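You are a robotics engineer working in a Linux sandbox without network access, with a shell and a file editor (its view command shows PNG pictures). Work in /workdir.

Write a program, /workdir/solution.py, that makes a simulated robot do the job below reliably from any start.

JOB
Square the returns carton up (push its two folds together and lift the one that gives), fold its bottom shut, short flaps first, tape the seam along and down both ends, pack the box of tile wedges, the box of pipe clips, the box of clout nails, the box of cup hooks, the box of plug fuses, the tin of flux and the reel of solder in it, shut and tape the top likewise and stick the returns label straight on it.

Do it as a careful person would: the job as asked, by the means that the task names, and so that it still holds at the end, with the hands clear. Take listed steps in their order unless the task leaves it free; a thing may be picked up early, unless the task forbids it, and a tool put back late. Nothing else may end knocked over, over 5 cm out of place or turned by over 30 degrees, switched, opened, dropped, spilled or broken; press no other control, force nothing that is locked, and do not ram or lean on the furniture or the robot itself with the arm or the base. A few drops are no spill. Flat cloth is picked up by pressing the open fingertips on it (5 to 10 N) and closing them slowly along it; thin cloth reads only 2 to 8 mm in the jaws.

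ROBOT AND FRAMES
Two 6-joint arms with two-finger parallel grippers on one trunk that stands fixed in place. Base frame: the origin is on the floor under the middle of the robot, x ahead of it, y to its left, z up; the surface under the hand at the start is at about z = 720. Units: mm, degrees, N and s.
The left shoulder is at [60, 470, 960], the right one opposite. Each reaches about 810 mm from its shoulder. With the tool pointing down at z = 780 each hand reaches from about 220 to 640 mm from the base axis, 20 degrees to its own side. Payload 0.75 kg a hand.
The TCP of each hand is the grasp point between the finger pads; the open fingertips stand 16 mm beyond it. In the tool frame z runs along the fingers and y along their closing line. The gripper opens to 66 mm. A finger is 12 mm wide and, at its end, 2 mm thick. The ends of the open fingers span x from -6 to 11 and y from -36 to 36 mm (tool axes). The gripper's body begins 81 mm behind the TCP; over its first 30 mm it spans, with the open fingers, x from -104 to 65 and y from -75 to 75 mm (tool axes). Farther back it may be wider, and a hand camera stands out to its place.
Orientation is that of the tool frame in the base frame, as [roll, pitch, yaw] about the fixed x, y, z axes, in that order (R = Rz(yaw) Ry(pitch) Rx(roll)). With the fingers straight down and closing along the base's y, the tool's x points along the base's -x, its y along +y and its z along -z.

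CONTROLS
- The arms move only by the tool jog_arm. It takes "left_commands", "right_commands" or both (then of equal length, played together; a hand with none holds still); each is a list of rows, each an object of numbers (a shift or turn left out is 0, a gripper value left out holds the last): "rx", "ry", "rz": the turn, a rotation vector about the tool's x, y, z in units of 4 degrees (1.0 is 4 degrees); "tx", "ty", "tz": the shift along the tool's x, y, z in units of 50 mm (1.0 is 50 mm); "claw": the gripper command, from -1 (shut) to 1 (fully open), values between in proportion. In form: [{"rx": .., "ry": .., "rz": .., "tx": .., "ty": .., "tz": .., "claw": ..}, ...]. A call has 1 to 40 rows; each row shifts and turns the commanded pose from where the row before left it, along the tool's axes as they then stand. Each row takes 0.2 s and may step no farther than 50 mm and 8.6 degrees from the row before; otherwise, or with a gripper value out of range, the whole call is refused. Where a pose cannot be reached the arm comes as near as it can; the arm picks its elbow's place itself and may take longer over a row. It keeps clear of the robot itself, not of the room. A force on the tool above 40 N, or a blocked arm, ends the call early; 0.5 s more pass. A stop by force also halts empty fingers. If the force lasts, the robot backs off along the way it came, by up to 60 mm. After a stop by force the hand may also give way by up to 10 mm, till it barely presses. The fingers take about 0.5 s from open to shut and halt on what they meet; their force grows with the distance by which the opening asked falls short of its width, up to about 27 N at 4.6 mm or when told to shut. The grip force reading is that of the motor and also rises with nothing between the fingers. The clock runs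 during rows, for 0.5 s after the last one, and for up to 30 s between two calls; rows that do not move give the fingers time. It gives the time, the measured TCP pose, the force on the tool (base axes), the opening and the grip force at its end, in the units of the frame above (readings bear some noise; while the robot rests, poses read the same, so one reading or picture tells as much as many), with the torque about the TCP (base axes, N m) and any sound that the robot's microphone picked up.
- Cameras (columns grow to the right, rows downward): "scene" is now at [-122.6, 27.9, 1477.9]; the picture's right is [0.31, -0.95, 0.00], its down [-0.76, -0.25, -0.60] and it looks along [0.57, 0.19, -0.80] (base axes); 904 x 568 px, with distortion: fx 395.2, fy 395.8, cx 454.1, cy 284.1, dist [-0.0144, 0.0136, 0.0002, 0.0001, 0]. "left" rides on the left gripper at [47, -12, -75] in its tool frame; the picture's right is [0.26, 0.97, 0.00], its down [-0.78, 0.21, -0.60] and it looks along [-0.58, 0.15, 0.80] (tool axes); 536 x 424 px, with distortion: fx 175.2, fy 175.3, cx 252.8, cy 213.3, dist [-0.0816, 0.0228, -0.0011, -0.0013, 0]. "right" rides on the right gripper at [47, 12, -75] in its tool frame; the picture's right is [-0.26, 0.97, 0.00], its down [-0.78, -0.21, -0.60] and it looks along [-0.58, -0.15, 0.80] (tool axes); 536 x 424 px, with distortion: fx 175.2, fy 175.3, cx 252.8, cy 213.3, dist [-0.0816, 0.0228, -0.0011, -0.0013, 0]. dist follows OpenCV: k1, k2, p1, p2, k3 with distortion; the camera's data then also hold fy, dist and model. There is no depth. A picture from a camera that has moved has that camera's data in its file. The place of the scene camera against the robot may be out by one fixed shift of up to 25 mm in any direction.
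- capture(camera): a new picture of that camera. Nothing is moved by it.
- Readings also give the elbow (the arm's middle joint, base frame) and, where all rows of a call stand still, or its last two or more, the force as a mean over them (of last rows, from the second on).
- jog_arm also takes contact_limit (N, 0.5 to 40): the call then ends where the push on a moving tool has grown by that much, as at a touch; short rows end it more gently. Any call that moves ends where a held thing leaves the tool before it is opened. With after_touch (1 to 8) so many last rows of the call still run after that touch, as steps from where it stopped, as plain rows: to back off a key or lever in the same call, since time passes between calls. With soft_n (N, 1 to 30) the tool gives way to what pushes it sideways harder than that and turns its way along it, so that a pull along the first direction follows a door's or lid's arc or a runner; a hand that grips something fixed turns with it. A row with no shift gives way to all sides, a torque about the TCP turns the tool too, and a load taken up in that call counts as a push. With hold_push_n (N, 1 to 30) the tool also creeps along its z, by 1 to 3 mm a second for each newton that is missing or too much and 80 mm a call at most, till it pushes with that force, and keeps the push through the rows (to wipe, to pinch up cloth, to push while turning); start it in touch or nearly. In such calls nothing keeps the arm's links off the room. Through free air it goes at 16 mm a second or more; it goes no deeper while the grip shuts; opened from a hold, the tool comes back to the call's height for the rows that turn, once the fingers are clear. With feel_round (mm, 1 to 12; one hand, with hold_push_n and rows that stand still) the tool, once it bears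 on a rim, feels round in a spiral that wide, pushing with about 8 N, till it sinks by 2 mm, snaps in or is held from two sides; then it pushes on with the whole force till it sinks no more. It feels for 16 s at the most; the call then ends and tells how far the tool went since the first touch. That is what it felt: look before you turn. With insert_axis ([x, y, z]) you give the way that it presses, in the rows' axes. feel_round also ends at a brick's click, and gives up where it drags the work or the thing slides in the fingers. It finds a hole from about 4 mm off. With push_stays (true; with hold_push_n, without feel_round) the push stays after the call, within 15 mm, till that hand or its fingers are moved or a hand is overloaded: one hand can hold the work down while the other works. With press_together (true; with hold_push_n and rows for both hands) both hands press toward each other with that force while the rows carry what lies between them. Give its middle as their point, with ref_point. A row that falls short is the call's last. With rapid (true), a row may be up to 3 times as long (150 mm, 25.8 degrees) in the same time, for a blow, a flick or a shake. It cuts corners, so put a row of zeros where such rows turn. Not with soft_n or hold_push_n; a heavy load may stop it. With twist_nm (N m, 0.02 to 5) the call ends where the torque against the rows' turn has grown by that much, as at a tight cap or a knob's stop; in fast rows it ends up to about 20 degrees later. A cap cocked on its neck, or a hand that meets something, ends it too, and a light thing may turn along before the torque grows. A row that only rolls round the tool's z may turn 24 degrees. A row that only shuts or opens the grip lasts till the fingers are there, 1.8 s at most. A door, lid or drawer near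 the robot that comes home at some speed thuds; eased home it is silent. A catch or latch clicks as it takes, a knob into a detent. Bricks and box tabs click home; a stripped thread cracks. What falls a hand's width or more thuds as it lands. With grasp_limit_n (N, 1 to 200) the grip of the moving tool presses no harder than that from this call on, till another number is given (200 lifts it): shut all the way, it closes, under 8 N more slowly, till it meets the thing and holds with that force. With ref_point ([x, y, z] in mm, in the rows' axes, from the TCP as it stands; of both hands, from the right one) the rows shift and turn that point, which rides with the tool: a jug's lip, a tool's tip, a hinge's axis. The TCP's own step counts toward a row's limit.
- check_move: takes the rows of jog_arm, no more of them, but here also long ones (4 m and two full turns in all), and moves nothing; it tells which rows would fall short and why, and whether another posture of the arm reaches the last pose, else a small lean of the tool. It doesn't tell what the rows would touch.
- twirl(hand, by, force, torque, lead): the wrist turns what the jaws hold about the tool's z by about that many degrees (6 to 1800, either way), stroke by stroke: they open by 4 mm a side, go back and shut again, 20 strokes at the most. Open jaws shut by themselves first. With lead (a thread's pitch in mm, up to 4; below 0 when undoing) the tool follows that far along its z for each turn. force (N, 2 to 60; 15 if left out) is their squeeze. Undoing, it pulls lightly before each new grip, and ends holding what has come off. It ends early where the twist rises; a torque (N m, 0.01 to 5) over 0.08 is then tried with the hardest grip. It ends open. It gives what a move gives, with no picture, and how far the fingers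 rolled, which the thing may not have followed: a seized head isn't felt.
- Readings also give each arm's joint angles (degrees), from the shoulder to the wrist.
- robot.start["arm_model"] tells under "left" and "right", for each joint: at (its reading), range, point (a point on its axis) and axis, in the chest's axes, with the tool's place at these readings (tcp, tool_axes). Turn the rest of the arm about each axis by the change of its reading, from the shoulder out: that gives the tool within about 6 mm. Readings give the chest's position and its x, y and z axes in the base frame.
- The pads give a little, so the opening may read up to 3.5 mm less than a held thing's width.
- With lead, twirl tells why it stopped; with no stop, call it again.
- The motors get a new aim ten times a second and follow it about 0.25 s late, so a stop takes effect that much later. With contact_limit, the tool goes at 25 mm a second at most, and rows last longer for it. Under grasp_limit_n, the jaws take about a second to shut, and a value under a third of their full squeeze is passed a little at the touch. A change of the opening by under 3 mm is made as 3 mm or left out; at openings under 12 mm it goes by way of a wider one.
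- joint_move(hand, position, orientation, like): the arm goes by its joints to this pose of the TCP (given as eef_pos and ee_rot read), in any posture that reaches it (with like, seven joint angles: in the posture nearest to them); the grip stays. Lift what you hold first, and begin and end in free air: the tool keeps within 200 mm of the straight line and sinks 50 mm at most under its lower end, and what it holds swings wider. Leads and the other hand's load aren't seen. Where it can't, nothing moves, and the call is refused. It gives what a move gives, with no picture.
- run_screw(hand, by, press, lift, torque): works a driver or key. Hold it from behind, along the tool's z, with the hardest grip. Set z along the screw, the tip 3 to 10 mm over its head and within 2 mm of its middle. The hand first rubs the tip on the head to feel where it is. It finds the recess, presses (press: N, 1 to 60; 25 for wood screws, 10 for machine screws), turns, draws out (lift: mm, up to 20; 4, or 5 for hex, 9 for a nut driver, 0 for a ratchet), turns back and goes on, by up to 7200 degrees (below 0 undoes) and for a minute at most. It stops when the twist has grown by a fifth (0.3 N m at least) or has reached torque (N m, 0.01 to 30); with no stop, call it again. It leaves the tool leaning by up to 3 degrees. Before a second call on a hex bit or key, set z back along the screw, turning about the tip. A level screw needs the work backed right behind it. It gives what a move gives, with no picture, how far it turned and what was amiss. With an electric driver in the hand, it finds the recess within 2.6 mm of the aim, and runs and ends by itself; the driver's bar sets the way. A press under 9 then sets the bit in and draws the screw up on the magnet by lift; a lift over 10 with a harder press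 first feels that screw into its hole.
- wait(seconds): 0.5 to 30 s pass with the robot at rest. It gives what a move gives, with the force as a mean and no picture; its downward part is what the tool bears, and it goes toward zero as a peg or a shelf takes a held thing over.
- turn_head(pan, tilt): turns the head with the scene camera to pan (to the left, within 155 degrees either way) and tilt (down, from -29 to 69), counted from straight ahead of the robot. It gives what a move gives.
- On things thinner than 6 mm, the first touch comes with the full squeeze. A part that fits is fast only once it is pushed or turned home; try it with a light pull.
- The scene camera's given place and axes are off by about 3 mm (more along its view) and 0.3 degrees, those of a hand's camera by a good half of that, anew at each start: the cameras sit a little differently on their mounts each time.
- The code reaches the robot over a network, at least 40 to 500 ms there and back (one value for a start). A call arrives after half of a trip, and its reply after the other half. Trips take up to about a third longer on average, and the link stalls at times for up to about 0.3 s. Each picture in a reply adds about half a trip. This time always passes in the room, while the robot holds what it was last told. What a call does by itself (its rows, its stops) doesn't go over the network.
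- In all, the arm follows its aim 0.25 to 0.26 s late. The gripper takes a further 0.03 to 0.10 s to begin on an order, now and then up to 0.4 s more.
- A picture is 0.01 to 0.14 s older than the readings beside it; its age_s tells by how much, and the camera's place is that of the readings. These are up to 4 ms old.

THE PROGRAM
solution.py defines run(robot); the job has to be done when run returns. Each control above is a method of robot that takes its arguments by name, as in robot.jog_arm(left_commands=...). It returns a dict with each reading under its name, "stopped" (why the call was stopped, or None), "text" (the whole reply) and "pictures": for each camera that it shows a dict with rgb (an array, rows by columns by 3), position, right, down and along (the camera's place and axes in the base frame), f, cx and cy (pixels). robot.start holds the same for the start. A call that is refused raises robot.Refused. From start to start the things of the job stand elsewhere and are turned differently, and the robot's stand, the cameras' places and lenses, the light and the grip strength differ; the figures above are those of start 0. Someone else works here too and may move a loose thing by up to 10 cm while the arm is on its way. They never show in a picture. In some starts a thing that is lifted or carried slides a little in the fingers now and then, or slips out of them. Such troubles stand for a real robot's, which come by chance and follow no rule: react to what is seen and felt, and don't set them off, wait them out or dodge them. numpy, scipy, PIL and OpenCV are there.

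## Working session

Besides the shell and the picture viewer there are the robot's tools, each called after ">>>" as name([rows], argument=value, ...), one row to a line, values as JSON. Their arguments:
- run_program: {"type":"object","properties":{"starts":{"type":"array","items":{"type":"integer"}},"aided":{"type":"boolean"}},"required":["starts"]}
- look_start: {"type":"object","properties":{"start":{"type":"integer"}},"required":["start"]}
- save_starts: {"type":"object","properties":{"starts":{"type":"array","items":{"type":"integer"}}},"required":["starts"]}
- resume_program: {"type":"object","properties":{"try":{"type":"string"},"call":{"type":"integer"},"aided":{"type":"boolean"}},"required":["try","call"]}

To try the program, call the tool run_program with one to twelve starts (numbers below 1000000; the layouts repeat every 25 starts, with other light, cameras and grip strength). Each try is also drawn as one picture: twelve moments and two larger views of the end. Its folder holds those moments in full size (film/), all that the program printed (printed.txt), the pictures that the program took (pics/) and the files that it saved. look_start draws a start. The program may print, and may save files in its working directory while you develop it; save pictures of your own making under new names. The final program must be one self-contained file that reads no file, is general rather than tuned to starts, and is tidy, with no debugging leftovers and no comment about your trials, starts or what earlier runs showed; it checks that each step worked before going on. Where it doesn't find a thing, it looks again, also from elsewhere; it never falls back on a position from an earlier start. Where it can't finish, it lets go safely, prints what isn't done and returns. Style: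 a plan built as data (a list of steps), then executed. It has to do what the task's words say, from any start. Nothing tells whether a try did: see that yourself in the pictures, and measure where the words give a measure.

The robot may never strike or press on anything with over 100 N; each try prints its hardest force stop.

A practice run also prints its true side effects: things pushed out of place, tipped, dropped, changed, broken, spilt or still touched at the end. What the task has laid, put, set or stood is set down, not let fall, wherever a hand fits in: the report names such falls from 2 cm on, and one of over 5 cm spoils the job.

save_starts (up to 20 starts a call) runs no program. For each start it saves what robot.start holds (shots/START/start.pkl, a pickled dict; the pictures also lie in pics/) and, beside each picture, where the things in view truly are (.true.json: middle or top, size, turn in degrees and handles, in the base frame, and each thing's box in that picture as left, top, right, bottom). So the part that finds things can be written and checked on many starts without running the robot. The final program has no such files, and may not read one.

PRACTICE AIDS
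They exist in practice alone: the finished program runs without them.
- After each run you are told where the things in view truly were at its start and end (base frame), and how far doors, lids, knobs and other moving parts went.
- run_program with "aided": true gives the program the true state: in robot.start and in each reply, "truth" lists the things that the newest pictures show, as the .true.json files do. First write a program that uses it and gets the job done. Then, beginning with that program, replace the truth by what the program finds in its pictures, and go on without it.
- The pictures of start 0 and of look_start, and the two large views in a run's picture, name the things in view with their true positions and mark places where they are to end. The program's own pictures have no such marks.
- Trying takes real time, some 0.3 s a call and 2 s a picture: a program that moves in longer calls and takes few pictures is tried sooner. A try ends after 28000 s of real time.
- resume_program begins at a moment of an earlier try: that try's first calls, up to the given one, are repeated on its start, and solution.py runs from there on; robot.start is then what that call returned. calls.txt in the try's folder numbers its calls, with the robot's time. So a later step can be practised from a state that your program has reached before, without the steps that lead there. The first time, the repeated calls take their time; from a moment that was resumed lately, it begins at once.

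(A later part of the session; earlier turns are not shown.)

```bash
cd /workdir; cat src/a_geom.py src/b_motion.py
```

```text
import itertools
import math
import re
from collections import namedtuple
from contextlib import suppress
from functools import partial

import cv2
import numpy as np
from scipy import ndimage, optimize, sparse
from scipy.spatial import distance

# ---------------------------------------------------------------- geometry

X, Y, Z = np.eye(3)
TABLE = 720.0


class Trouble(Exception):
    """A step did not work out."""


class OutOfReach(Trouble):
    """An arm cannot follow a path."""


def vec(*a):
    return np.array(a, float)


def norm(v):
    return float(np.linalg.norm(v))


def unit(v):
    return np.asarray(v, float) / np.linalg.norm(v)


def cos_sin(deg):
    return math.cos(math.radians(deg)), math.sin(math.radians(deg))


def wrap(deg, period=360):
    return (deg + period / 2) % period - period / 2


def rot_x(deg):
    c, s = cos_sin(deg)
    return np.array([[1, 0, 0], [0, c, -s], [0, s, c]])


def rot_y(deg):
    c, s = cos_sin(deg)
    return np.array([[c, 0, s], [0, 1, 0], [-s, 0, c]])


def rot_z(deg):
    c, s = cos_sin(deg)
    return np.array([[c, -s, 0], [s, c, 0], [0, 0, 1]])


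def from_rotvec(deg):
    return cv2.Rodrigues(np.radians(np.asarray(deg, float)))[0]


def to_rotvec(R):
    v = vec(R[2, 1] - R[1, 2], R[0, 2] - R[2, 0], R[1, 0] - R[0, 1]) / 2
    s, c = norm(v), (np.trace(R) - 1) / 2
    if s < 1e-4:
        return np.degrees(v if c > 0 else cv2.Rodrigues(R)[0].ravel())
    return v * math.degrees(math.atan2(s, c)) / s


def from_euler(e):
    return rot_z(e[2]) @ rot_y(e[1]) @ rot_x(e[0])


def to_euler(R):
    yaw = math.degrees(math.atan2(R[1, 0], R[0, 0]))
    B = rot_z(-yaw) @ R
    return [math.degrees(math.atan2(-B[1, 2], B[1, 1])), math.degrees(math.atan2(-B[2, 0], B[0, 0])), yaw]


def heading(v):
    return math.degrees(math.atan2(v[1], v[0]))


def frame(z, x=None, y=None):
    """Axes with the given z, and x or y as near to the given direction as can be."""
    z = unit(z)
    if y is None:
        y = np.cross(z, x)
    x = unit(np.cross(y, z))
    return np.column_stack([x, np.cross(z, x), z])


class Pose(namedtuple('Pose', 'p R')):
    """A place and its axes, or a stack of them. pose @ pose chains them, pose @ points maps points."""

    def __matmul__(self, other):
        if isinstance(other, Pose):
            return Pose(self.p + (self.R @ other.p[..., None])[..., 0], self.R @ other.R)
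        return self.p + (self.R @ np.asarray(other, float)[..., None])[..., 0]

    def inverse(self):
        return Pose(-self.R.T @ self.p, self.R.T)

    def local(self, points):
        return (np.asarray(points, float) - self.p) @ self.R

    def shifted(self, d):
        return Pose(self.p + d, self.R)

    def ahead(self, mm):
        return Pose(self.p + mm * self.R[..., 2], self.R)

    def toward(self, other, f):
        return Pose(self.p + f * (other.p - self.p), self.R @ from_rotvec(f * to_rotvec(self.R.T @ other.R)))

    def angle_to(self, other):
        return norm(to_rotvec(self.R.T @ other.R))


def stack(poses):
    return Pose(np.array([pose.p for pose in poses]), np.array([pose.R for pose in poses]))


def turned(R):
    return Pose(np.zeros(R.shape[:-1]), R)


def slid(x, y, yaw):
    return Pose(vec(x, y, 0), rot_z(yaw))


def on_table(x, y, yaw):
    return Pose(vec(x, y, TABLE), rot_z(yaw))


def yaw_of(pose):
    return heading(pose.R[:, 0])


def family(*ranges):
    """Every way of taking one value from each range, as rows."""
    return np.array(list(itertools.product(*ranges)), float)


WORLD = turned(np.eye(3))
DOWN = frame(-Z, y=Y)
TIP = 16.0


def tips_at(point, R):
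    """The tool pose that puts the middle of the fingertips at a point."""
    return Pose(np.asarray(point, float) - TIP * R[..., 2], R)


# ---------------------------------------------------------------- kinematics

SIDES = ('left', 'right')
SIGN = {'left': 1, 'right': -1}
SHOULDER = {side: vec(60, 470 * SIGN[side], 960) for side in SIDES}
UPPER, UPPER_BEND, FORE, HAND = math.hypot(300, 60), math.degrees(math.atan2(60, 300)), 300.0, 199.7
LIMITS = np.array([[-175, 175], [-104, 70], [2, 178], [-175, 175], [-105, 126], [-175, 175]], float)
Links = namedtuple('Links', 'tool elbow wrist axes')


def links(side, q):
    s = -SIGN[side]
    waist = rot_z(s * q[0])
    elbow = SHOULDER[side] + waist @ rot_y(q[1] + UPPER_BEND)[:, 2] * UPPER
    fore = waist @ rot_y(q[1] + q[2])
    wrist = elbow + fore[:, 2] * FORE
    rolled = fore @ rot_z(s * q[3])
    R = rolled @ rot_y(q[4]) @ rot_z(s * q[5])
    axes = np.array([s * Z, waist[:, 1], waist[:, 1], s * fore[:, 2], rolled[:, 1], s * R[:, 2]])
    return Links(Pose(wrist + R[:, 2] * HAND, R), elbow, wrist, axes)


def jacobian(side, q):
    """Shift (mm) and turn (rad) of the tool per radian of each joint."""
    k = links(side, q)
    origins = np.array([SHOULDER[side], SHOULDER[side], k.elbow, k.wrist, k.wrist, k.wrist])
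    return np.vstack([np.cross(k.axes, k.tool.p - origins).T, k.axes.T])


def postures(side, pose):
    """Joint angles for a pose, or a stack, with the elbow up: one set for each way of bending the wrist; NaN if none."""
    s = -SIGN[side]
    x, y, z = (pose.p - pose.R[..., 2] * HAND - SHOULDER[side]).T
    d = np.sqrt(x * x + y * y + z * z)
    d = np.where((d > 60) & (d < UPPER + FORE - 0.5), d, np.nan)
    yaw, lean = np.arctan2(y, x), np.arctan2(np.hypot(x, y), z)
    shoulder = lean - np.arccos((UPPER ** 2 + d * d - FORE ** 2) / (2 * UPPER * d)) - math.radians(UPPER_BEND)
    pitch = lean + np.arccos((FORE ** 2 + d * d - UPPER ** 2) / (2 * FORE * d))
    cy, sy, cp, sp = np.cos(yaw), np.sin(yaw), np.cos(pitch), np.sin(pitch)
    fore = np.array([[cy * cp, -sy, cy * sp], [sy * cp, cy, sy * sp], [-sp, 0 * sp, cp]]).T
    W = fore @ pose.R
    bend = np.arccos(np.clip(W[..., 2, 2], -1, 1))
    return np.degrees([np.array([s * yaw, shoulder, pitch - shoulder, s * np.arctan2(f * W[..., 1, 2], f * W[..., 0, 2]),
                                 f * bend, s * np.arctan2(f * W[..., 2, 1], -f * W[..., 2, 0])]).T for f in (1, -1)])


def margin(q):
    """Degrees to the nearest joint limit."""
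    return np.nan_to_num(np.minimum(q - LIMITS[:, 0], LIMITS[:, 1] - q).min(-1), nan=-1)

# ---------------------------------------------------------------- moving the arms

STIFFNESS = vec(75, 265, 227, 80, 150, 12)
# How far each joint rests from its aim: by its load, by friction and by friction under load; and the doubt in that.
LAG = np.array([[0, 0.08, 0.04, 0.3, 0.15, 0], [0.12, 0.2, 0.1, 0.25, 0.2, 0.2], [0, 0.07, 0.09, 0, 0, 0]]).T
LAG_DOUBT = np.array([[0.01, 0.08, 0.06, 0.6, 0.5, 0.01], [0.08] * 6, [0.01, 0.03, 0.03, 0.01, 0.01, 0.01]]).T
OPEN, SHUT = 66.0, 0.0
NO_PUSH = np.zeros(3)
Way = namedtuple('Way', 'pose opening push', defaults=(None, NO_PUSH))
Knot = namedtuple('Knot', 'q opening push', defaults=(None, NO_PUSH))
Load = namedtuple('Load', 'balls weight centre point up')
NO_LOAD = Load(np.zeros((0, 4)), 0.0, np.zeros(3), TIP * Z, None)


def gravity_torques(side, q):
    k = links(side, q)
    fore = unit(k.wrist - k.elbow)
    masses = [(0.8, (SHOULDER[side] + k.elbow) / 2, 2), (0.45, k.elbow + 120 * fore, 3),
              (0.35, k.wrist - 40 * fore, 4), (0.8, k.wrist + 85 * k.tool.R[:, 2], 6)]
    origins = [SHOULDER[side], SHOULDER[side], k.elbow, k.wrist, k.wrist, k.wrist]
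    out = np.zeros(6)
    for mass, at, joints in masses:
        for i in range(joints):
            arm, axis = at - origins[i], k.axes[i]
            out[i] += 9.81e-3 * mass * (arm[0] * axis[1] - arm[1] * axis[0])
    return out


def lag_terms(side, q, drag):
    weight = gravity_torques(side, q)
    return np.column_stack([weight, -drag, -drag * np.abs(weight)])


def across(orders):
    """Joint aims of the arms (row, arm, joint), changed so that a wrist passes its straight posture in one pure step.

    Returns them without the first, and the row that each stems from."""
    orders[..., 4] = np.copysign(np.maximum(np.abs(orders[..., 4]), 2), orders[..., 4])
    out, stems = [], []
    for i, (a, b) in enumerate(zip(orders, orders[1:])):
        passing = a[:, 4] * b[:, 4] < 0
        for end in (a, b) if passing.any() else ():
            out.append((a + b) / 2)
            out[-1][passing, 4] = np.copysign(2, end[passing, 4])
        out.append(b)
        stems += [i] * (len(out) - len(stems))
    return np.array(out), stems


class Arm:
    """One arm: turns true tool poses into commands and readings into true poses."""

    def __init__(self, side):
        self.side = side
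        self.zero, self.base, self.mount = np.zeros(6), np.zeros(3), np.zeros(6)
        self.sent = self.order = self.aim = self.q = None
        self.lag, self.rests, self.exact = LAG.copy(), [], False
        self.load, self.borne, self.held, self.trail = NO_LOAD, 0.0, None, []
        self.drag, self.push, self.opening = np.zeros(6), np.zeros(3), OPEN

    def read(self, reply):
        side = self.side
        self.q = np.delete(reply[side + '_joint angles'], 2)
        self.raw = Pose(vec(*reply[side + '_eef_pos']), from_euler(reply[side + '_ee_rot']))
        self.force = vec(*reply[side + '_contact_force'])
        self.width = reply[side + '_gripper_width']

    def restart(self):
        """Takes the measured pose for the commanded one, as the robot does after a stop."""
        self.sent, self.order, self.aim, self.exact = self.raw, self.q, self.q, False
        self.drag, self.push = np.zeros(6), np.zeros(3)

    def true_pose(self, q):
        return links(self.side, q + self.zero).tool.shifted(self.base)

    @property
    def pose(self):
        return self.true_pose(self.q)

    @property
    def goal(self):
        return self.true_pose(self.aim)

    def options(self, pose):
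        return postures(self.side, pose.shifted(-self.base)) - self.zero

    def solve(self, pose, near):
        q = min(self.options(pose), key=lambda a: np.abs(a - near).sum())
        if margin(q) < 1:
            raise OutOfReach(f'the {self.side} hand cannot reach {pose.p.round()}')
        return q

    def learn(self):
        """Refits the joints' lag to where the arm has come to rest in free air."""
        if self.borne or abs(self.q[4]) < 12 or self.q[2] < 35 or np.abs(self.q - self.order).max() > 4:
            return
        self.rests.append((lag_terms(self.side, self.q, self.drag), self.q - self.order))
        terms, errors = map(np.array, zip(*self.rests))
        for i in range(6):
            prior = (0.3 / LAG_DOUBT[i]) ** 2
            self.lag[i] = np.linalg.solve(terms[:, i].T @ terms[:, i] + np.diag(prior),
                                          terms[:, i].T @ errors[:, i] + prior * LAG[i])

    def head_for(self, knot):
        """The joint aims that make the soft joints stand at a knot while the tool bears its load and pushes."""
        self.drag = np.clip(self.drag + (knot.q - self.aim) / 0.4, -1, 1)
        self.aim, self.push = knot.q, knot.push
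        self.borne += np.clip(self.load.weight - self.borne, -1.5, 1.5)
        R, lift = links(self.side, self.aim).tool.R, self.borne * Z
        torque = np.cross(R @ self.load.point, self.push) + np.cross(R @ self.load.centre, lift)
        give = np.degrees(jacobian(self.side, self.aim).T @ np.append(self.push + lift, torque) / 1000 / STIFFNESS)
        order = self.aim + give - (self.lag * lag_terms(self.side, self.aim, self.drag)).sum(1)
        order[2] = max(order[2], UPPER_BEND + 6)
        return np.clip(order, LIMITS[:, 0] + 0.5, LIMITS[:, 1] - 0.5)

    def row(self, order, opening):
        """The row for jog_arm that leads on to the given joint aims."""
        delta = self.sent.inverse() @ links(self.side, order).tool
        turn = to_rotvec(delta.R)
        part = min(1, 49.5 / (norm(delta.p) + 1e-9), 8.55 / (norm(turn) + 1e-9))
        shift, turn = part * delta.p, part * turn
        self.sent, self.order = self.sent @ Pose(shift, from_rotvec(turn)), order
        row = dict(zip(('tx', 'ty', 'tz', 'rx', 'ry', 'rz'), [*(shift / 50).tolist(), *(turn / 4).tolist()]))
        if opening is not None:
            row['claw'], self.opening = claw(opening), opening
        return row


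def slack(knots):
    """Knots that leave the jaws as they are and do not push."""
    return [Knot(knot.q) for knot in knots]


def moved(side, knots, shift):
    """Knots with the tool shifted a little."""
    def move(q):
        slopes = jacobian(side, q) * np.repeat((1, 200), 3)[:, None]
        return q + np.degrees(np.linalg.solve(slopes.T @ slopes + 100 * np.eye(6), shift @ slopes[:3]))

    return [knot._replace(q=move(knot.q)) for knot in knots]


def claw(opening):
    return float(2 * opening / OPEN - 1)


class Rig:
    """The robot with both arms."""

    def __init__(self, robot):
        self.robot = robot
        self.arms = {side: Arm(side) for side in SIDES}
        self.left, self.right = self.arms['left'], self.arms['right']
        self.head_shift, self.head_mount, self.whites, self.heard = np.zeros(3), np.zeros(6), {}, ''
        for arm in self.arms.values():
            arm.read(robot.start)
            arm.restart()

    def call(self, control, **arguments):
        reply = getattr(self.robot, control)(**arguments)
        if 'left_eef_pos' in reply:
            for arm in self.arms.values():
                arm.read(reply)
        self.heard += reply.get('heard') or ''
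        return reply

    def move(self, step=30, turn=6, **ways):
        """Takes one or both hands straight to a pose or Way each."""
        ways = {side: way if isinstance(way, Way) else Way(way) for side, way in ways.items()}
        count = max(max(norm(way.pose.p - self.arms[side].goal.p) / 25, way.pose.angle_to(self.arms[side].goal) / 8, 1)
                    for side, way in ways.items())
        knots = {}
        for side, way in ways.items():
            arm = self.arms[side]
            knots[side] = [Knot(arm.aim)]
            for f in np.linspace(0, 1, math.ceil(count) + 1)[1:]:
                q = arm.solve(arm.goal.toward(way.pose, f), knots[side][-1].q)
                knots[side].append(Knot(q, way.opening, arm.push + f * (way.push - arm.push)))
        self.follow(step, turn, **{side: run[1:] for side, run in knots.items()})

    def follow(self, step=30, turn=6, **knots):
        """Takes one or both arms through Knots, side by side, at most step mm and turn degrees in a row."""
        rows = {side: [] for side in knots}
        last = {side: Knot(self.arms[side].aim, None, self.arms[side].push) for side in knots}
        for pair in zip(*knots.values()):
            target = dict(zip(knots, pair))
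            count = max(self.rows_needed(side, last[side], knot, step, turn) for side, knot in target.items())
            for side, (q, opening, push) in target.items():
                rows[side] += [Knot(last[side].q + f * (q - last[side].q), opening,
                                    last[side].push + f * (push - last[side].push)) for f in np.arange(1, count + 1) / count]
            last = target
        self.play(rows)

    @staticmethod
    def rows_needed(side, a, b, step, turn):
        poses = [links(side, q).tool for q in np.linspace(a.q, b.q, 5)]
        pace = max(max(norm(u.p - v.p) / step, u.angle_to(v) / turn) for u, v in zip(poses, poses[1:]))
        return math.ceil(max(4 * pace, np.abs(b.q - a.q).max() / 8, norm(b.push - a.push) / 5, 1) - 0.05)

    def play(self, knots, tries=3):
        """Sends one row for each knot. An arm that sticks at its straight wrist goes on from there."""
        arms = [self.arms[side] for side in knots]
        for arm in arms:
            arm.trail += [knot.q for knot in knots[arm.side]]
        orders = [[arm.order] + [arm.head_for(knot) for knot in knots[arm.side]] for arm in arms]
        orders, stems = across(np.array(orders).swapaxes(0, 1))
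        for start in range(0, len(orders), 40):
            rows = list(zip(orders, stems))[start:start + 40]
            reply = self.call('jog_arm', **{arm.side + '_commands': [arm.row(order[i], knots[arm.side][stem].opening)
                                                                    for order, stem in rows] for i, arm in enumerate(arms)})
            short = [text for key, text in reply.items() if 'out of reach' in key]
            if not reply['stopped'] and not short:
                continue
            for arm in arms:
                arm.restart()
            if reply['stopped'] or tries == 1 or all(abs(arm.q[4]) > 5 for arm in arms):
                raise Trouble(reply['stopped'] or 'an arm fell short at ' + short[0])
            stem = rows[int(re.search(r'\d+', short[0]).group()) - 1][1]
            return self.play({side: run[stem:] for side, run in knots.items()}, tries - 1)

    def pin(self, side):
        """Tells the robot an arm's present aim outright, so that it is known exactly again."""
        arm = self.arms[side]
        pose = links(side, arm.order).tool
        self.call('joint_move', hand=side, position=pose.p.tolist(), orientation=to_euler(pose.R),
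                  like=np.insert(arm.order, 2, 0).tolist())
        arm.sent, arm.exact = pose, True

    def grip(self, **openings):
        """Sets the jaws' openings while the hands stay as they are."""
        self.call('jog_arm', **{side + '_commands': [{'claw': claw(opening)}] for side, opening in openings.items()})
        for side, opening in openings.items():
            self.arms[side].opening = opening
```

```bash
cd /workdir; cat src/c_sight.py src/d_space.py
```

```text
# ---------------------------------------------------------------- pictures

class View:
    """A picture with its camera. The pose follows the rig's present calibration."""

    def __init__(self, rig, camera, picture):
        self.rig, self.camera, self.rgb = rig, camera, np.asarray(picture['rgb'])
        self.matrix = np.array([[picture['f'], 0, picture['cx']], [0, picture.get('fy', picture['f']), picture['cy']],
                                [0, 0, 1]])
        self.dist = np.array(picture.get('dist', np.zeros(5)), float)
        self.joints = {side: arm.q for side, arm in rig.arms.items()}
        self.hands = {side: (arm.width, arm.load) for side, arm in rig.arms.items()}
        self.free = None
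        self.given = Pose(vec(*picture['position']), frame(picture['along'], x=picture['right']))
        if camera in SIDES:
            self.given = rig.arms[camera].raw.inverse() @ self.given
        self.place()

    def place(self):
        if self.camera in SIDES:
            arm = self.rig.arms[self.camera]
            self.pose = arm.true_pose(self.joints[self.camera]) @ self.given @ nudge(arm.mount)
        else:
            self.pose = (self.given @ nudge(self.rig.head_mount)).shifted(self.rig.head_shift)
        return self.pose

    @property
    def white(self):
        return self.rig.whites[self.camera]

    @property
    def arms(self):
        return {side: arm_balls(side, self.rig.arms[side].true_pose(q), q, *self.hands[side]) for side, q in self.joints.items()}

    def project(self, points):
        """Pixels of points; far outside the picture for those that the lens does not take in."""
        local = self.pose.local(points)
        depth = np.maximum(local[..., 2], 1e-3)
        x, y = local[..., 0] / depth, local[..., 1] / depth
        k1, k2, p1, p2, k3 = self.dist
        r = np.minimum(x * x + y * y, 30)
        g = 1 + r * (k1 + r * (k2 + r * k3))
        u = self.matrix[0, 0] * (x * g + 2 * p1 * x * y + p2 * (r + 2 * x * x)) + self.matrix[0, 2]
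        v = self.matrix[1, 1] * (y * g + p1 * (r + 2 * y * y) + 2 * p2 * x * y) + self.matrix[1, 2]
        return np.where((r < 6)[..., None], np.stack([u, v], -1), -999.0)

    def rays(self, pixels):
        flat = np.asarray(pixels, float).reshape(-1, 1, 2)
        n = cv2.undistortPointsIter(flat, self.matrix, self.dist, None, None, (3, 30, 1e-6)).reshape(-1, 2)
        d = np.column_stack([n, np.ones(len(n))]) @ self.pose.R.T
        return (d / np.linalg.norm(d, axis=1)[:, None]).reshape(np.shape(pixels)[:-1] + (3,))

    def on_level(self, pixels, z):
        d = self.rays(pixels)
        return self.pose.p + d * ((z - self.pose.p[2]) / d[..., 2])[..., None]


def nudge(six):
    return Pose(six[:3], from_rotvec(six[3:]))


def sample(image, pixels, how=cv2.INTER_LINEAR):
    """Values of an image at pixels of any layout; 0 outside it."""
    shape = pixels.shape[:-1]
    flat = pixels.reshape(-1, 2).astype(np.float32)
    count = len(flat)
    flat = np.pad(flat, ((0, -count % 1024), (0, 0))).reshape(-1, 1024, 2)
    values = cv2.remap(image, flat[..., 0], flat[..., 1], how)
    return values.reshape(-1, *image.shape[2:])[:count].reshape(shape + image.shape[2:])


def grid(origin, across, down):
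    """Points of a plane as a picture: across and down are the offsets of its columns and rows."""
    return origin + across[None] + down[:, None]


# ---------------------------------------------------------------- self-calibration

def upright_features(view, usable):
    """SIFT features of the picture redrawn on level and upright planes: world directions and descriptors."""
    grey = (255 * (cv2.cvtColor(view.rgb, cv2.COLOR_RGB2GRAY) / 255) ** 0.7).astype(np.uint8)
    span = np.linspace(-1.15, 1.15, 560)[:, None]
    planes = [grid(vec(0, 0, 745), np.arange(560, -720, -0.9)[:, None] * Y, np.arange(820, 150, -0.9)[:, None] * X),
              grid(vec(780, 0, 860), -span * 400 * Y, -span * 400 * Z)]
    planes += [grid(view.pose.p + 1000 * d, span * 1000 * np.cross(d, Z), -span * 1000 * Z) for d in (X, Y, -Y, -X)]
    sift, found = cv2.SIFT_create(contrastThreshold=0.012), {}
    for i, plane in enumerate(planes):
        pixels = view.project(plane)
        mask = cv2.erode(sample(usable, pixels, cv2.INTER_NEAREST), np.ones((7, 7), np.uint8))
        if mask.mean() < 0.03:
            continue
        x, y, w, h = cv2.boundingRect(mask)
        box = np.s_[y:y + h, x:x + w]
        image = sample(grey, pixels[box], cv2.INTER_CUBIC)
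        keys = {k.pt: k for k in sift.detect(image, mask[box]) if 2.5 < k.size < 30}
        keys = sorted(keys.values(), key=lambda k: -k.response)[:700]
        if len(keys) < 5:
            continue
        for key in keys:
            key.angle = 0
        keys, marks = sift.compute(image, keys)
        at = np.array([k.pt for k in keys])
        toward = plane[y, x] + at[:, :1] * (plane[0, 1] - plane[0, 0]) + at[:, 1:] * (plane[1, 0] - plane[0, 0])
        toward = view.pose.local(toward)
        found[i] = toward / np.linalg.norm(toward, axis=1)[:, None], np.sqrt(marks / marks.sum(1)[:, None])
    return found


def match_features(first, second):
    """Pairs of directions, each in its camera's axes, that show the same spot."""
    pairs = [np.zeros((0, 2, 3))]
    for plane in first.keys() & second.keys():
        (a, marks_a), (b, marks_b) = first[plane], second[plane]
        apart = np.sqrt(np.maximum(2 - 2 * marks_a @ marks_b.T, 0))
        best, nearest = apart.argmin(1), np.partition(apart, 1, axis=1)
        good = (nearest[:, 0] < np.minimum(0.8 * nearest[:, 1], 0.45)) & (apart.argmin(0)[best] == np.arange(len(a)))
        pairs.append(np.stack([a[good], b[best[good]]], 1))
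    return np.concatenate(pairs)


def free_of_fingers(views):
    """Where a hand camera's pictures are not always dark."""
    light = np.percentile([v.rgb.max(2) for v in views], 85, axis=0)
    return 1 - cv2.dilate((light < 0.72 * np.percentile(light, 60)).astype(np.uint8), np.ones((9, 9), np.uint8))


def find_matches(views):
    usable = {side: free_of_fingers([v for v in views if v.camera == side]) for side in SIDES}
    features = [upright_features(v, usable.get(v.camera, np.ones(v.rgb.shape[:2], np.uint8))) for v in views]
    pairs = [(i, j, match_features(features[i], features[j])) for i, j in itertools.combinations(range(len(views)), 2)
             if views[i].camera in SIDES or views[j].camera in SIDES]
    return [pair for pair in pairs if len(pair[2]) >= 8]


ARM_DOUBT = [1, 0.5, 0.5, 3, 3, 3] + [1.5] * 3 + [1.2] * 3 + [0.15] * 3
HEAD_DOUBT = [15] * 3 + [2.5] * 3 + [0.25] * 3


def calibrate(rig, views, matches):
    """Finds the joints' zero errors and the cameras' places that make all matched rays meet.

    Returns the number of matches that fit."""
    doubt = vec(*ARM_DOUBT, *ARM_DOUBT, *HEAD_DOUBT)
    first, second = (np.concatenate([[m[k]] * len(m[2]) for m in matches]) for k in (0, 1))
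    pairs = np.concatenate([m[2] for m in matches])
    columns = np.hstack([first[:, None] * 6 + np.arange(6), second[:, None] * 6 + np.arange(6)]).ravel()

    def poses(x):
        for arm, part in zip(rig.arms.values(), (x[:15], x[15:30])):
            arm.zero, arm.base, arm.mount = part[:6], part[6:9], part[9:]
        rig.head_shift, rig.head_mount = x[30:33], x[33:]
        return [view.place() for view in views]

    x = np.zeros(len(doubt))
    for scale in np.radians([4, 3, 2, 1.5, 1, 0.7, 0.5, 0.4, 0.3, 0.25, 0.2, 0.2, 0.15, 0.15, 0.15, 0.15]):
        now = poses(x)
        slopes = np.array([np.concatenate([[*(b.p - a.p), *np.radians(to_rotvec(b.R @ a.R.T))]
                                           for a, b in zip(now, poses(x + 0.05 * e))]) for e in np.eye(len(x))]).T / 0.05
        places, axes = np.array([p.p for p in now]), np.array([p.R for p in now])
        a, b = np.einsum('nij,nj->ni', axes[first], pairs[:, 0]), np.einsum('nij,nj->ni', axes[second], pairs[:, 1])
        line = places[second] - places[first]
        la, lb, ab = np.cross(line, a), np.cross(line, b), np.cross(a, b)
        size = np.sqrt((la ** 2).sum(1) + (lb ** 2).sum(1))[:, None]
        error = (ab * line).sum(1) / size[:, 0]
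        by_line = (ab - (np.cross(a, la) + np.cross(b, lb)) * error[:, None] / size) / size
        rows = np.hstack([-by_line, -np.cross(a, lb) / size, by_line, np.cross(b, la) / size])
        rows = sparse.csr_matrix((rows.ravel(), columns, np.arange(0, rows.size + 1, 12)),
                                 shape=(len(error), 6 * len(views))) @ slopes
        weight = 0.3 / (scale * (1 + (error / scale) ** 2)) ** 2
        x = x - np.linalg.solve(rows.T @ (rows * weight[:, None]) + np.diag(doubt ** -2),
                                rows.T @ (weight * error) + x / doubt ** 2)
    poses(x)
    return int((np.abs(error) < math.radians(0.3)).sum())


# ---------------------------------------------------------------- keeping clear

Block = namedtuple('Block', 'pose half')


def block(pose, low, high):
    """The box between two corners that are given in a pose's axes."""
    low, high = vec(*low), vec(*high)
    return Block(Pose(pose @ ((low + high) / 2), pose.R), np.abs(high - low) / 2)


def balls_on(low, high, radius=5, gap=13):
    """Balls (x, y, z, radius) that line the faces of a box."""
    ticks = [np.linspace(a + radius, b - radius, max(2, math.ceil((b - a - 2 * radius) / gap) + 1))
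             for a, b in zip(low, high)]
    return np.array([[*p, radius] for p in itertools.product(*ticks) if any(c in (t[0], t[-1]) for c, t in zip(p, ticks))])


def finger_balls():
    balls = []
    for z in (14.5, 10, 4, -3, -11, -20, -30, -42, -55, -68):
        back = min(TIP - z, 61)
        inner, outer, wide = 0.087 * back, 2 + 0.41 * back, np.interp(back, (0, 61), (8.5, 30))
        radius = min((outer - inner) / 2, 6)
        across = np.linspace(radius - wide, wide - radius, math.ceil(2 * (wide - radius) / (4 + radius)) + 1)
        balls += [[x + 2.5, y, z, radius] for x in across for y in {round(inner + radius, 1), round(outer - radius, 1)}]
    return np.array(balls)


FINGER = finger_balls()
PALM = np.vstack([balls_on((-30, -75, -104), (25, 75, -79), 7, 16), balls_on((-104, -25, -140), (-30, 25, -92), 8, 18),
                  balls_on((30, -28, -98), (65, 28, -72), 7, 16), [[0, 0, z, 36] for z in (-130, -160, -200)]])
TOP, SLAB = block(WORLD, (100, -1000, 0), (1200, 1000, TABLE)), block(WORLD, (-300, -700, 770), (175, 700, 830))
FURNITURE = [TOP, SLAB]


LIMB_RADII = vec(36, 36, 36, 36, 36, 38, 45, 52, 40, 30, 30, 30)
Balls = namedtuple('Balls', 'centres radii')


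def arm_balls(side, tool, q, opening, load):
    """Balls that cover an arm, or a stack of them: first the fingers and what they hold, then the hand and links."""
    finger = FINGER + (0, opening / 2, 0, 0)
    hand = np.vstack([finger, finger * (1, -1, 1, 1), load.balls, PALM])
    yaw, lean = np.radians(-SIGN[side] * q[..., 0]), np.radians(q[..., 1] + UPPER_BEND)
    upper = UPPER * np.array([np.cos(yaw) * np.sin(lean), np.sin(yaw) * np.sin(lean), np.cos(lean)]).T[..., None, :]
    elbow, wrist, f = SHOULDER[side] + upper, tool.ahead(-HAND).p[..., None, :], np.linspace(0, 1, 8)[:, None]
    centres = [tool.p[..., None, :] + hand[:, :3] @ tool.R.swapaxes(-1, -2), wrist + f * (elbow - wrist),
               elbow - f[1:5] * upper]
    return Balls(np.concatenate(centres, -2).astype(np.float32), np.append(hand[:, 3], LIMB_RADII).astype(np.float32))


def gap_to_blocks(balls, blocks):
    gap = np.full(balls.centres.shape[:-2], 100.0)
    points = balls.centres.reshape(-1, 3)
    low, high = points.min(0) - 80, points.max(0) + 80
    for pose, half in blocks:
        extent = np.abs(pose.R) @ half
        if np.all(pose.p + extent > low) and np.all(pose.p - extent < high):
            beyond = np.abs(np.float32(pose.R.T) @ points.T - np.float32(pose.p @ pose.R)[:, None]) - np.float32(half)[:, None]
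            apart = np.sqrt((np.maximum(beyond, 0) ** 2).sum(0)) + np.minimum(beyond.max(0), 0)
            gap = np.minimum(gap, (apart.reshape(balls.centres.shape[:-1]) - balls.radii).min(-1))
    return gap


def joined(*rooms):
    return Balls(*map(np.concatenate, zip(*rooms)))


def coarse(balls):
    """An arm's balls with only every third one of the hand."""
    some = np.r_[0:len(balls.radii) - 15:3, -15:0]
    return Balls(balls.centres[..., some, :], balls.radii[some])


def gap_between(balls, others):
    centres, radii = coarse(balls)
    apart = (distance.cdist(centres.reshape(-1, 3), others.centres) - others.radii).min(1)
    return (apart.reshape(centres.shape[:-1]) - radii).min(-1)


def other(side):
    return SIDES[1 - SIDES.index(side)]


def route(side, start, goal, room):
    """Joint angles to pass on a way from start to goal. room(q) tells the arm's clearance."""
    ends = min(room(start), 25) - 1, min(room(goal), 25) - 1

    def length(a, b):
        return norm((a - b) * (6, 5, 4, 2, 2, 1))

    def clear(a, b):
        fractions = np.linspace(0, 1, 2 + int(length(a, b) / 14))
        path = (a + f * (b - a) for f in sorted(fractions, key=lambda v: (v * 7.3) % 1))
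        return all(room(q) >= min(25, ends[0] + length(q, start) / 8, ends[1] + length(q, goal) / 8) for q in path)

    if clear(start, goal):
        return [goal]
    random = np.random.default_rng(0)
    f = random.uniform(-0.1, 1.1, (900, 1)) + random.normal(0, 0.2, (900, 6))
    vias = start + f * (goal - start) + random.normal((0, -12, -8, 0, 0, 0), (20, 18, 18, 15, 25, 10), (900, 6))
    vias = sorted((q for q in vias if margin(q) > 6 and q[2] > 25), key=lambda q: length(start, q) + length(q, goal))
    out, back = [], []
    for via in vias:
        if room(via) < 30 or links(side, via).tool.p[0] < 120:
            continue
        reached, leads_on = clear(start, via), clear(via, goal)
        if reached and leads_on:
            return [via, goal]
        for pair in [(via, b) for b in back[:6]] * reached + [(a, via) for a in out[:6]] * leads_on:
            if clear(*pair):
                return [*pair, goal]
        out += [via] * reached
        back += [via] * leads_on
    raise OutOfReach(f'the {side} hand finds no free way')


def strain(q):
    """How near joint angles come to their limits, to a straight elbow and to a straight wrist."""
    spare, elbow = margin(q), np.nan_to_num(q[..., 2]) - UPPER_BEND
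    cost = np.maximum(0, 1 - spare / 12) + 2 * np.maximum(0, 1 - elbow / 40) ** 2
    cost += 0.5 * np.maximum(0, 1 - np.abs(np.nan_to_num(q[..., 4])) / 15)
    return np.where((spare < 2.5) | (elbow < 14), np.inf, cost)


Station = namedtuple('Station', 'poses opening push avoid touch cost', defaults=(NO_PUSH, (), (), 0.0))
Path = namedtuple('Path', 'side knots picks cost room')


def picked(stations, picks):
    return [s._replace(poses=Pose(s.poses.p[picks], s.poses.R[picks]), cost=0.0) for s in stations]


class Pilot(Rig):
    """The robot, with a sense of the room that its arms need."""

    def balls(self, side, q=None, opening=None, load=None):
        arm = self.arms[side]
        q = arm.aim if q is None else q
        return arm_balls(side, arm.true_pose(q), q, arm.opening if opening is None else opening, load or arm.load)

    def swept(self, side, knots=(Knot(None),), load=None):
        """The room that an arm takes as it stands, or at all of some knots."""
        return joined(*(coarse(self.balls(side, knot.q, knot.opening, load)) for knot in knots))

    def room_at(self, side, station, picks, q, load, partner):
        balls = arm_balls(side, Pose(station.poses.p[picks], station.poses.R[picks]), q, station.opening, load)
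        body = Balls(balls.centres[:, -len(PALM) - len(LIMB_RADII):], balls.radii[-len(PALM) - len(LIMB_RADII):])
        gaps = [gap_to_blocks(balls, [*station.avoid, SLAB]), gap_to_blocks(body, [*station.touch, TOP])]
        return np.min(gaps if partner is None else [*gaps, gap_between(balls, partner) - 15], 0)

    def costs(self, side, stations, want, turn, stay, load, partners):
        """Dynamic programming over the stations' poses and both wrist postures."""
        arm, total, before, trail = self.arms[side], None, None, []
        for station, partner in zip(stations, partners):
            count = len(station.poses.p)
            q, axes = arm.options(station.poses).reshape(-1, 6), np.tile(station.poses.R.reshape(-1, 9), (2, 1))
            own = (strain(q).reshape(2, -1) + station.cost).ravel()
            live = np.flatnonzero(own < np.inf)
            if total is None:
                apart = np.abs(q[live] - arm.aim)
                reach, came = 0.02 * apart.sum(1) + np.where(stay & (apart.max(1) > 40), np.inf, 0), live
            else:
                was, was_q, was_axes = before
                barred = distance.cdist(q[live], was_q, 'chebyshev') > 40
                if turn is None:
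                    barred |= live[:, None] % count != was % count
                else:
                    barred |= axes[live] @ was_axes.T < 1 + 2 * cos_sin(turn)[0]
                step = np.where(barred, np.inf, total + 0.04 * distance.cdist(q[live], was_q))
                reach, came = step.min(1), step.argmin(1)
            keep = reach < np.inf
            if not keep.any():
                raise OutOfReach(f'the {side} hand cannot reach {station.poses.p[0].round()}')
            live, reach, came = live[keep], reach[keep], came[keep]
            picks, back = np.unique(live % count, return_inverse=True)
            room = self.room_at(side, station, picks, q[picks], load, partner)[back]
            keep = room > 0
            if not keep.any():
                raise OutOfReach(f'the {side} hand finds no room at {station.poses.p[0].round()}')
            live, room = live[keep], room[keep]
            total = reach[keep] + own[live] + 4 * np.maximum(0, 1 - room / want) ** 2
            before = live, q[live], axes[live]
            trail.append((live % count, q[live], came[keep], room))
        return total, trail

    def plan(self, side, stations, want=12, turn=None, stay=False, load=None, beside=None):
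        """The best path that takes one pose from each station.

        The whole arm keeps clear of a station's blocks to avoid, and all but the fingers and their load of those to
        touch, if it can by want mm. From station to station the tool turns by turn degrees at most; without turn it
        takes the same pick at all of them. With stay the path begins near the present joint angles. The other arm
        takes the room that beside lists, station by station (None for none), or else stands as it does."""
        partners = beside or [self.swept(other(side))]
        partners = partners + partners[-1:] * len(stations)
        total, trail = self.costs(side, stations, want, turn, stay, load or self.arms[side].load, partners)
        at, knots, picks, room = total.argmin(), [], [], math.inf
        for station, (pick, q, came, gap) in zip(stations[::-1], trail[::-1]):
            knots.insert(0, Knot(q[at], station.opening, station.push))
            picks.insert(0, pick[at])
            room, at = min(room, gap[at]), came[at]
        return Path(side, knots, picks, total.min() / len(stations), room)

    def rate(self, side, stations, want=12, beside=None):
        """For each pick, the cost of the path that takes it at all stations; infinite where there is none."""
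        rates = np.full(len(stations[0].poses.p), np.inf)
        try:
            total, trail = self.costs(side, stations, want, None, False, NO_LOAD, [beside] * len(stations))
        except OutOfReach:
            return rates
        np.minimum.at(rates, trail[-1][0], total / len(stations))
        return rates

    def plan_both(self, left, right, **how):
        """Paths that both hands pass side by side, station by station."""
        stations = {'left': left, 'right': right}
        for side in SIDES:
            first = self.plan(side, stations[side], beside=[None], **how)
            taken = [self.swept(side, [knot]) for knot in first.knots]
            try:
                second = self.plan(other(side), stations[other(side)], beside=taken, **how)
            except OutOfReach:
                if side == SIDES[-1]:
                    raise
                continue
            return sorted((first, second), key=lambda path: path.side)

    def travel(self, side, goal, blocks):
        """Takes an arm through free air to the given joint angles."""
        arm, partner = self.arms[side], self.swept(other(side))
        if np.abs(goal - arm.aim).max() < 0.1:
            return

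        def room(q):
            balls = self.balls(side, q)
            if arm.load.up is not None and (arm.true_pose(q).R @ arm.load.up)[2] < -0.25:
                return -1
            return min(gap_to_blocks(balls, [*blocks, *FURNITURE]), gap_between(balls, partner) - 15)

        step, turn = (25, 4) if arm.load.weight else (40, 7)
        self.follow(step, turn, **{side: [Knot(q) for q in route(side, arm.aim, goal, room)]})
        arm.trail = [goal]
        arm.learn()

    def approach(self, path, blocks):
        """Brings a hand to the beginning of its path."""
        side, (q, opening, _) = path.side, path.knots[0]
        self.travel(side, q, blocks)
        if opening != self.arms[side].opening:
            self.grip(**{side: opening})

    def tread(self, paths, first, end, step, turn=6):
        """Takes hands along a part of their paths, side by side."""
        self.follow(step, turn, **{path.side: path.knots[first:end] for path in paths})

    def retreat(self, *paths):
        """Takes hands back along their paths without pushing."""
        self.follow(14, **{path.side: slack(path.knots[::-1]) for path in paths})
```

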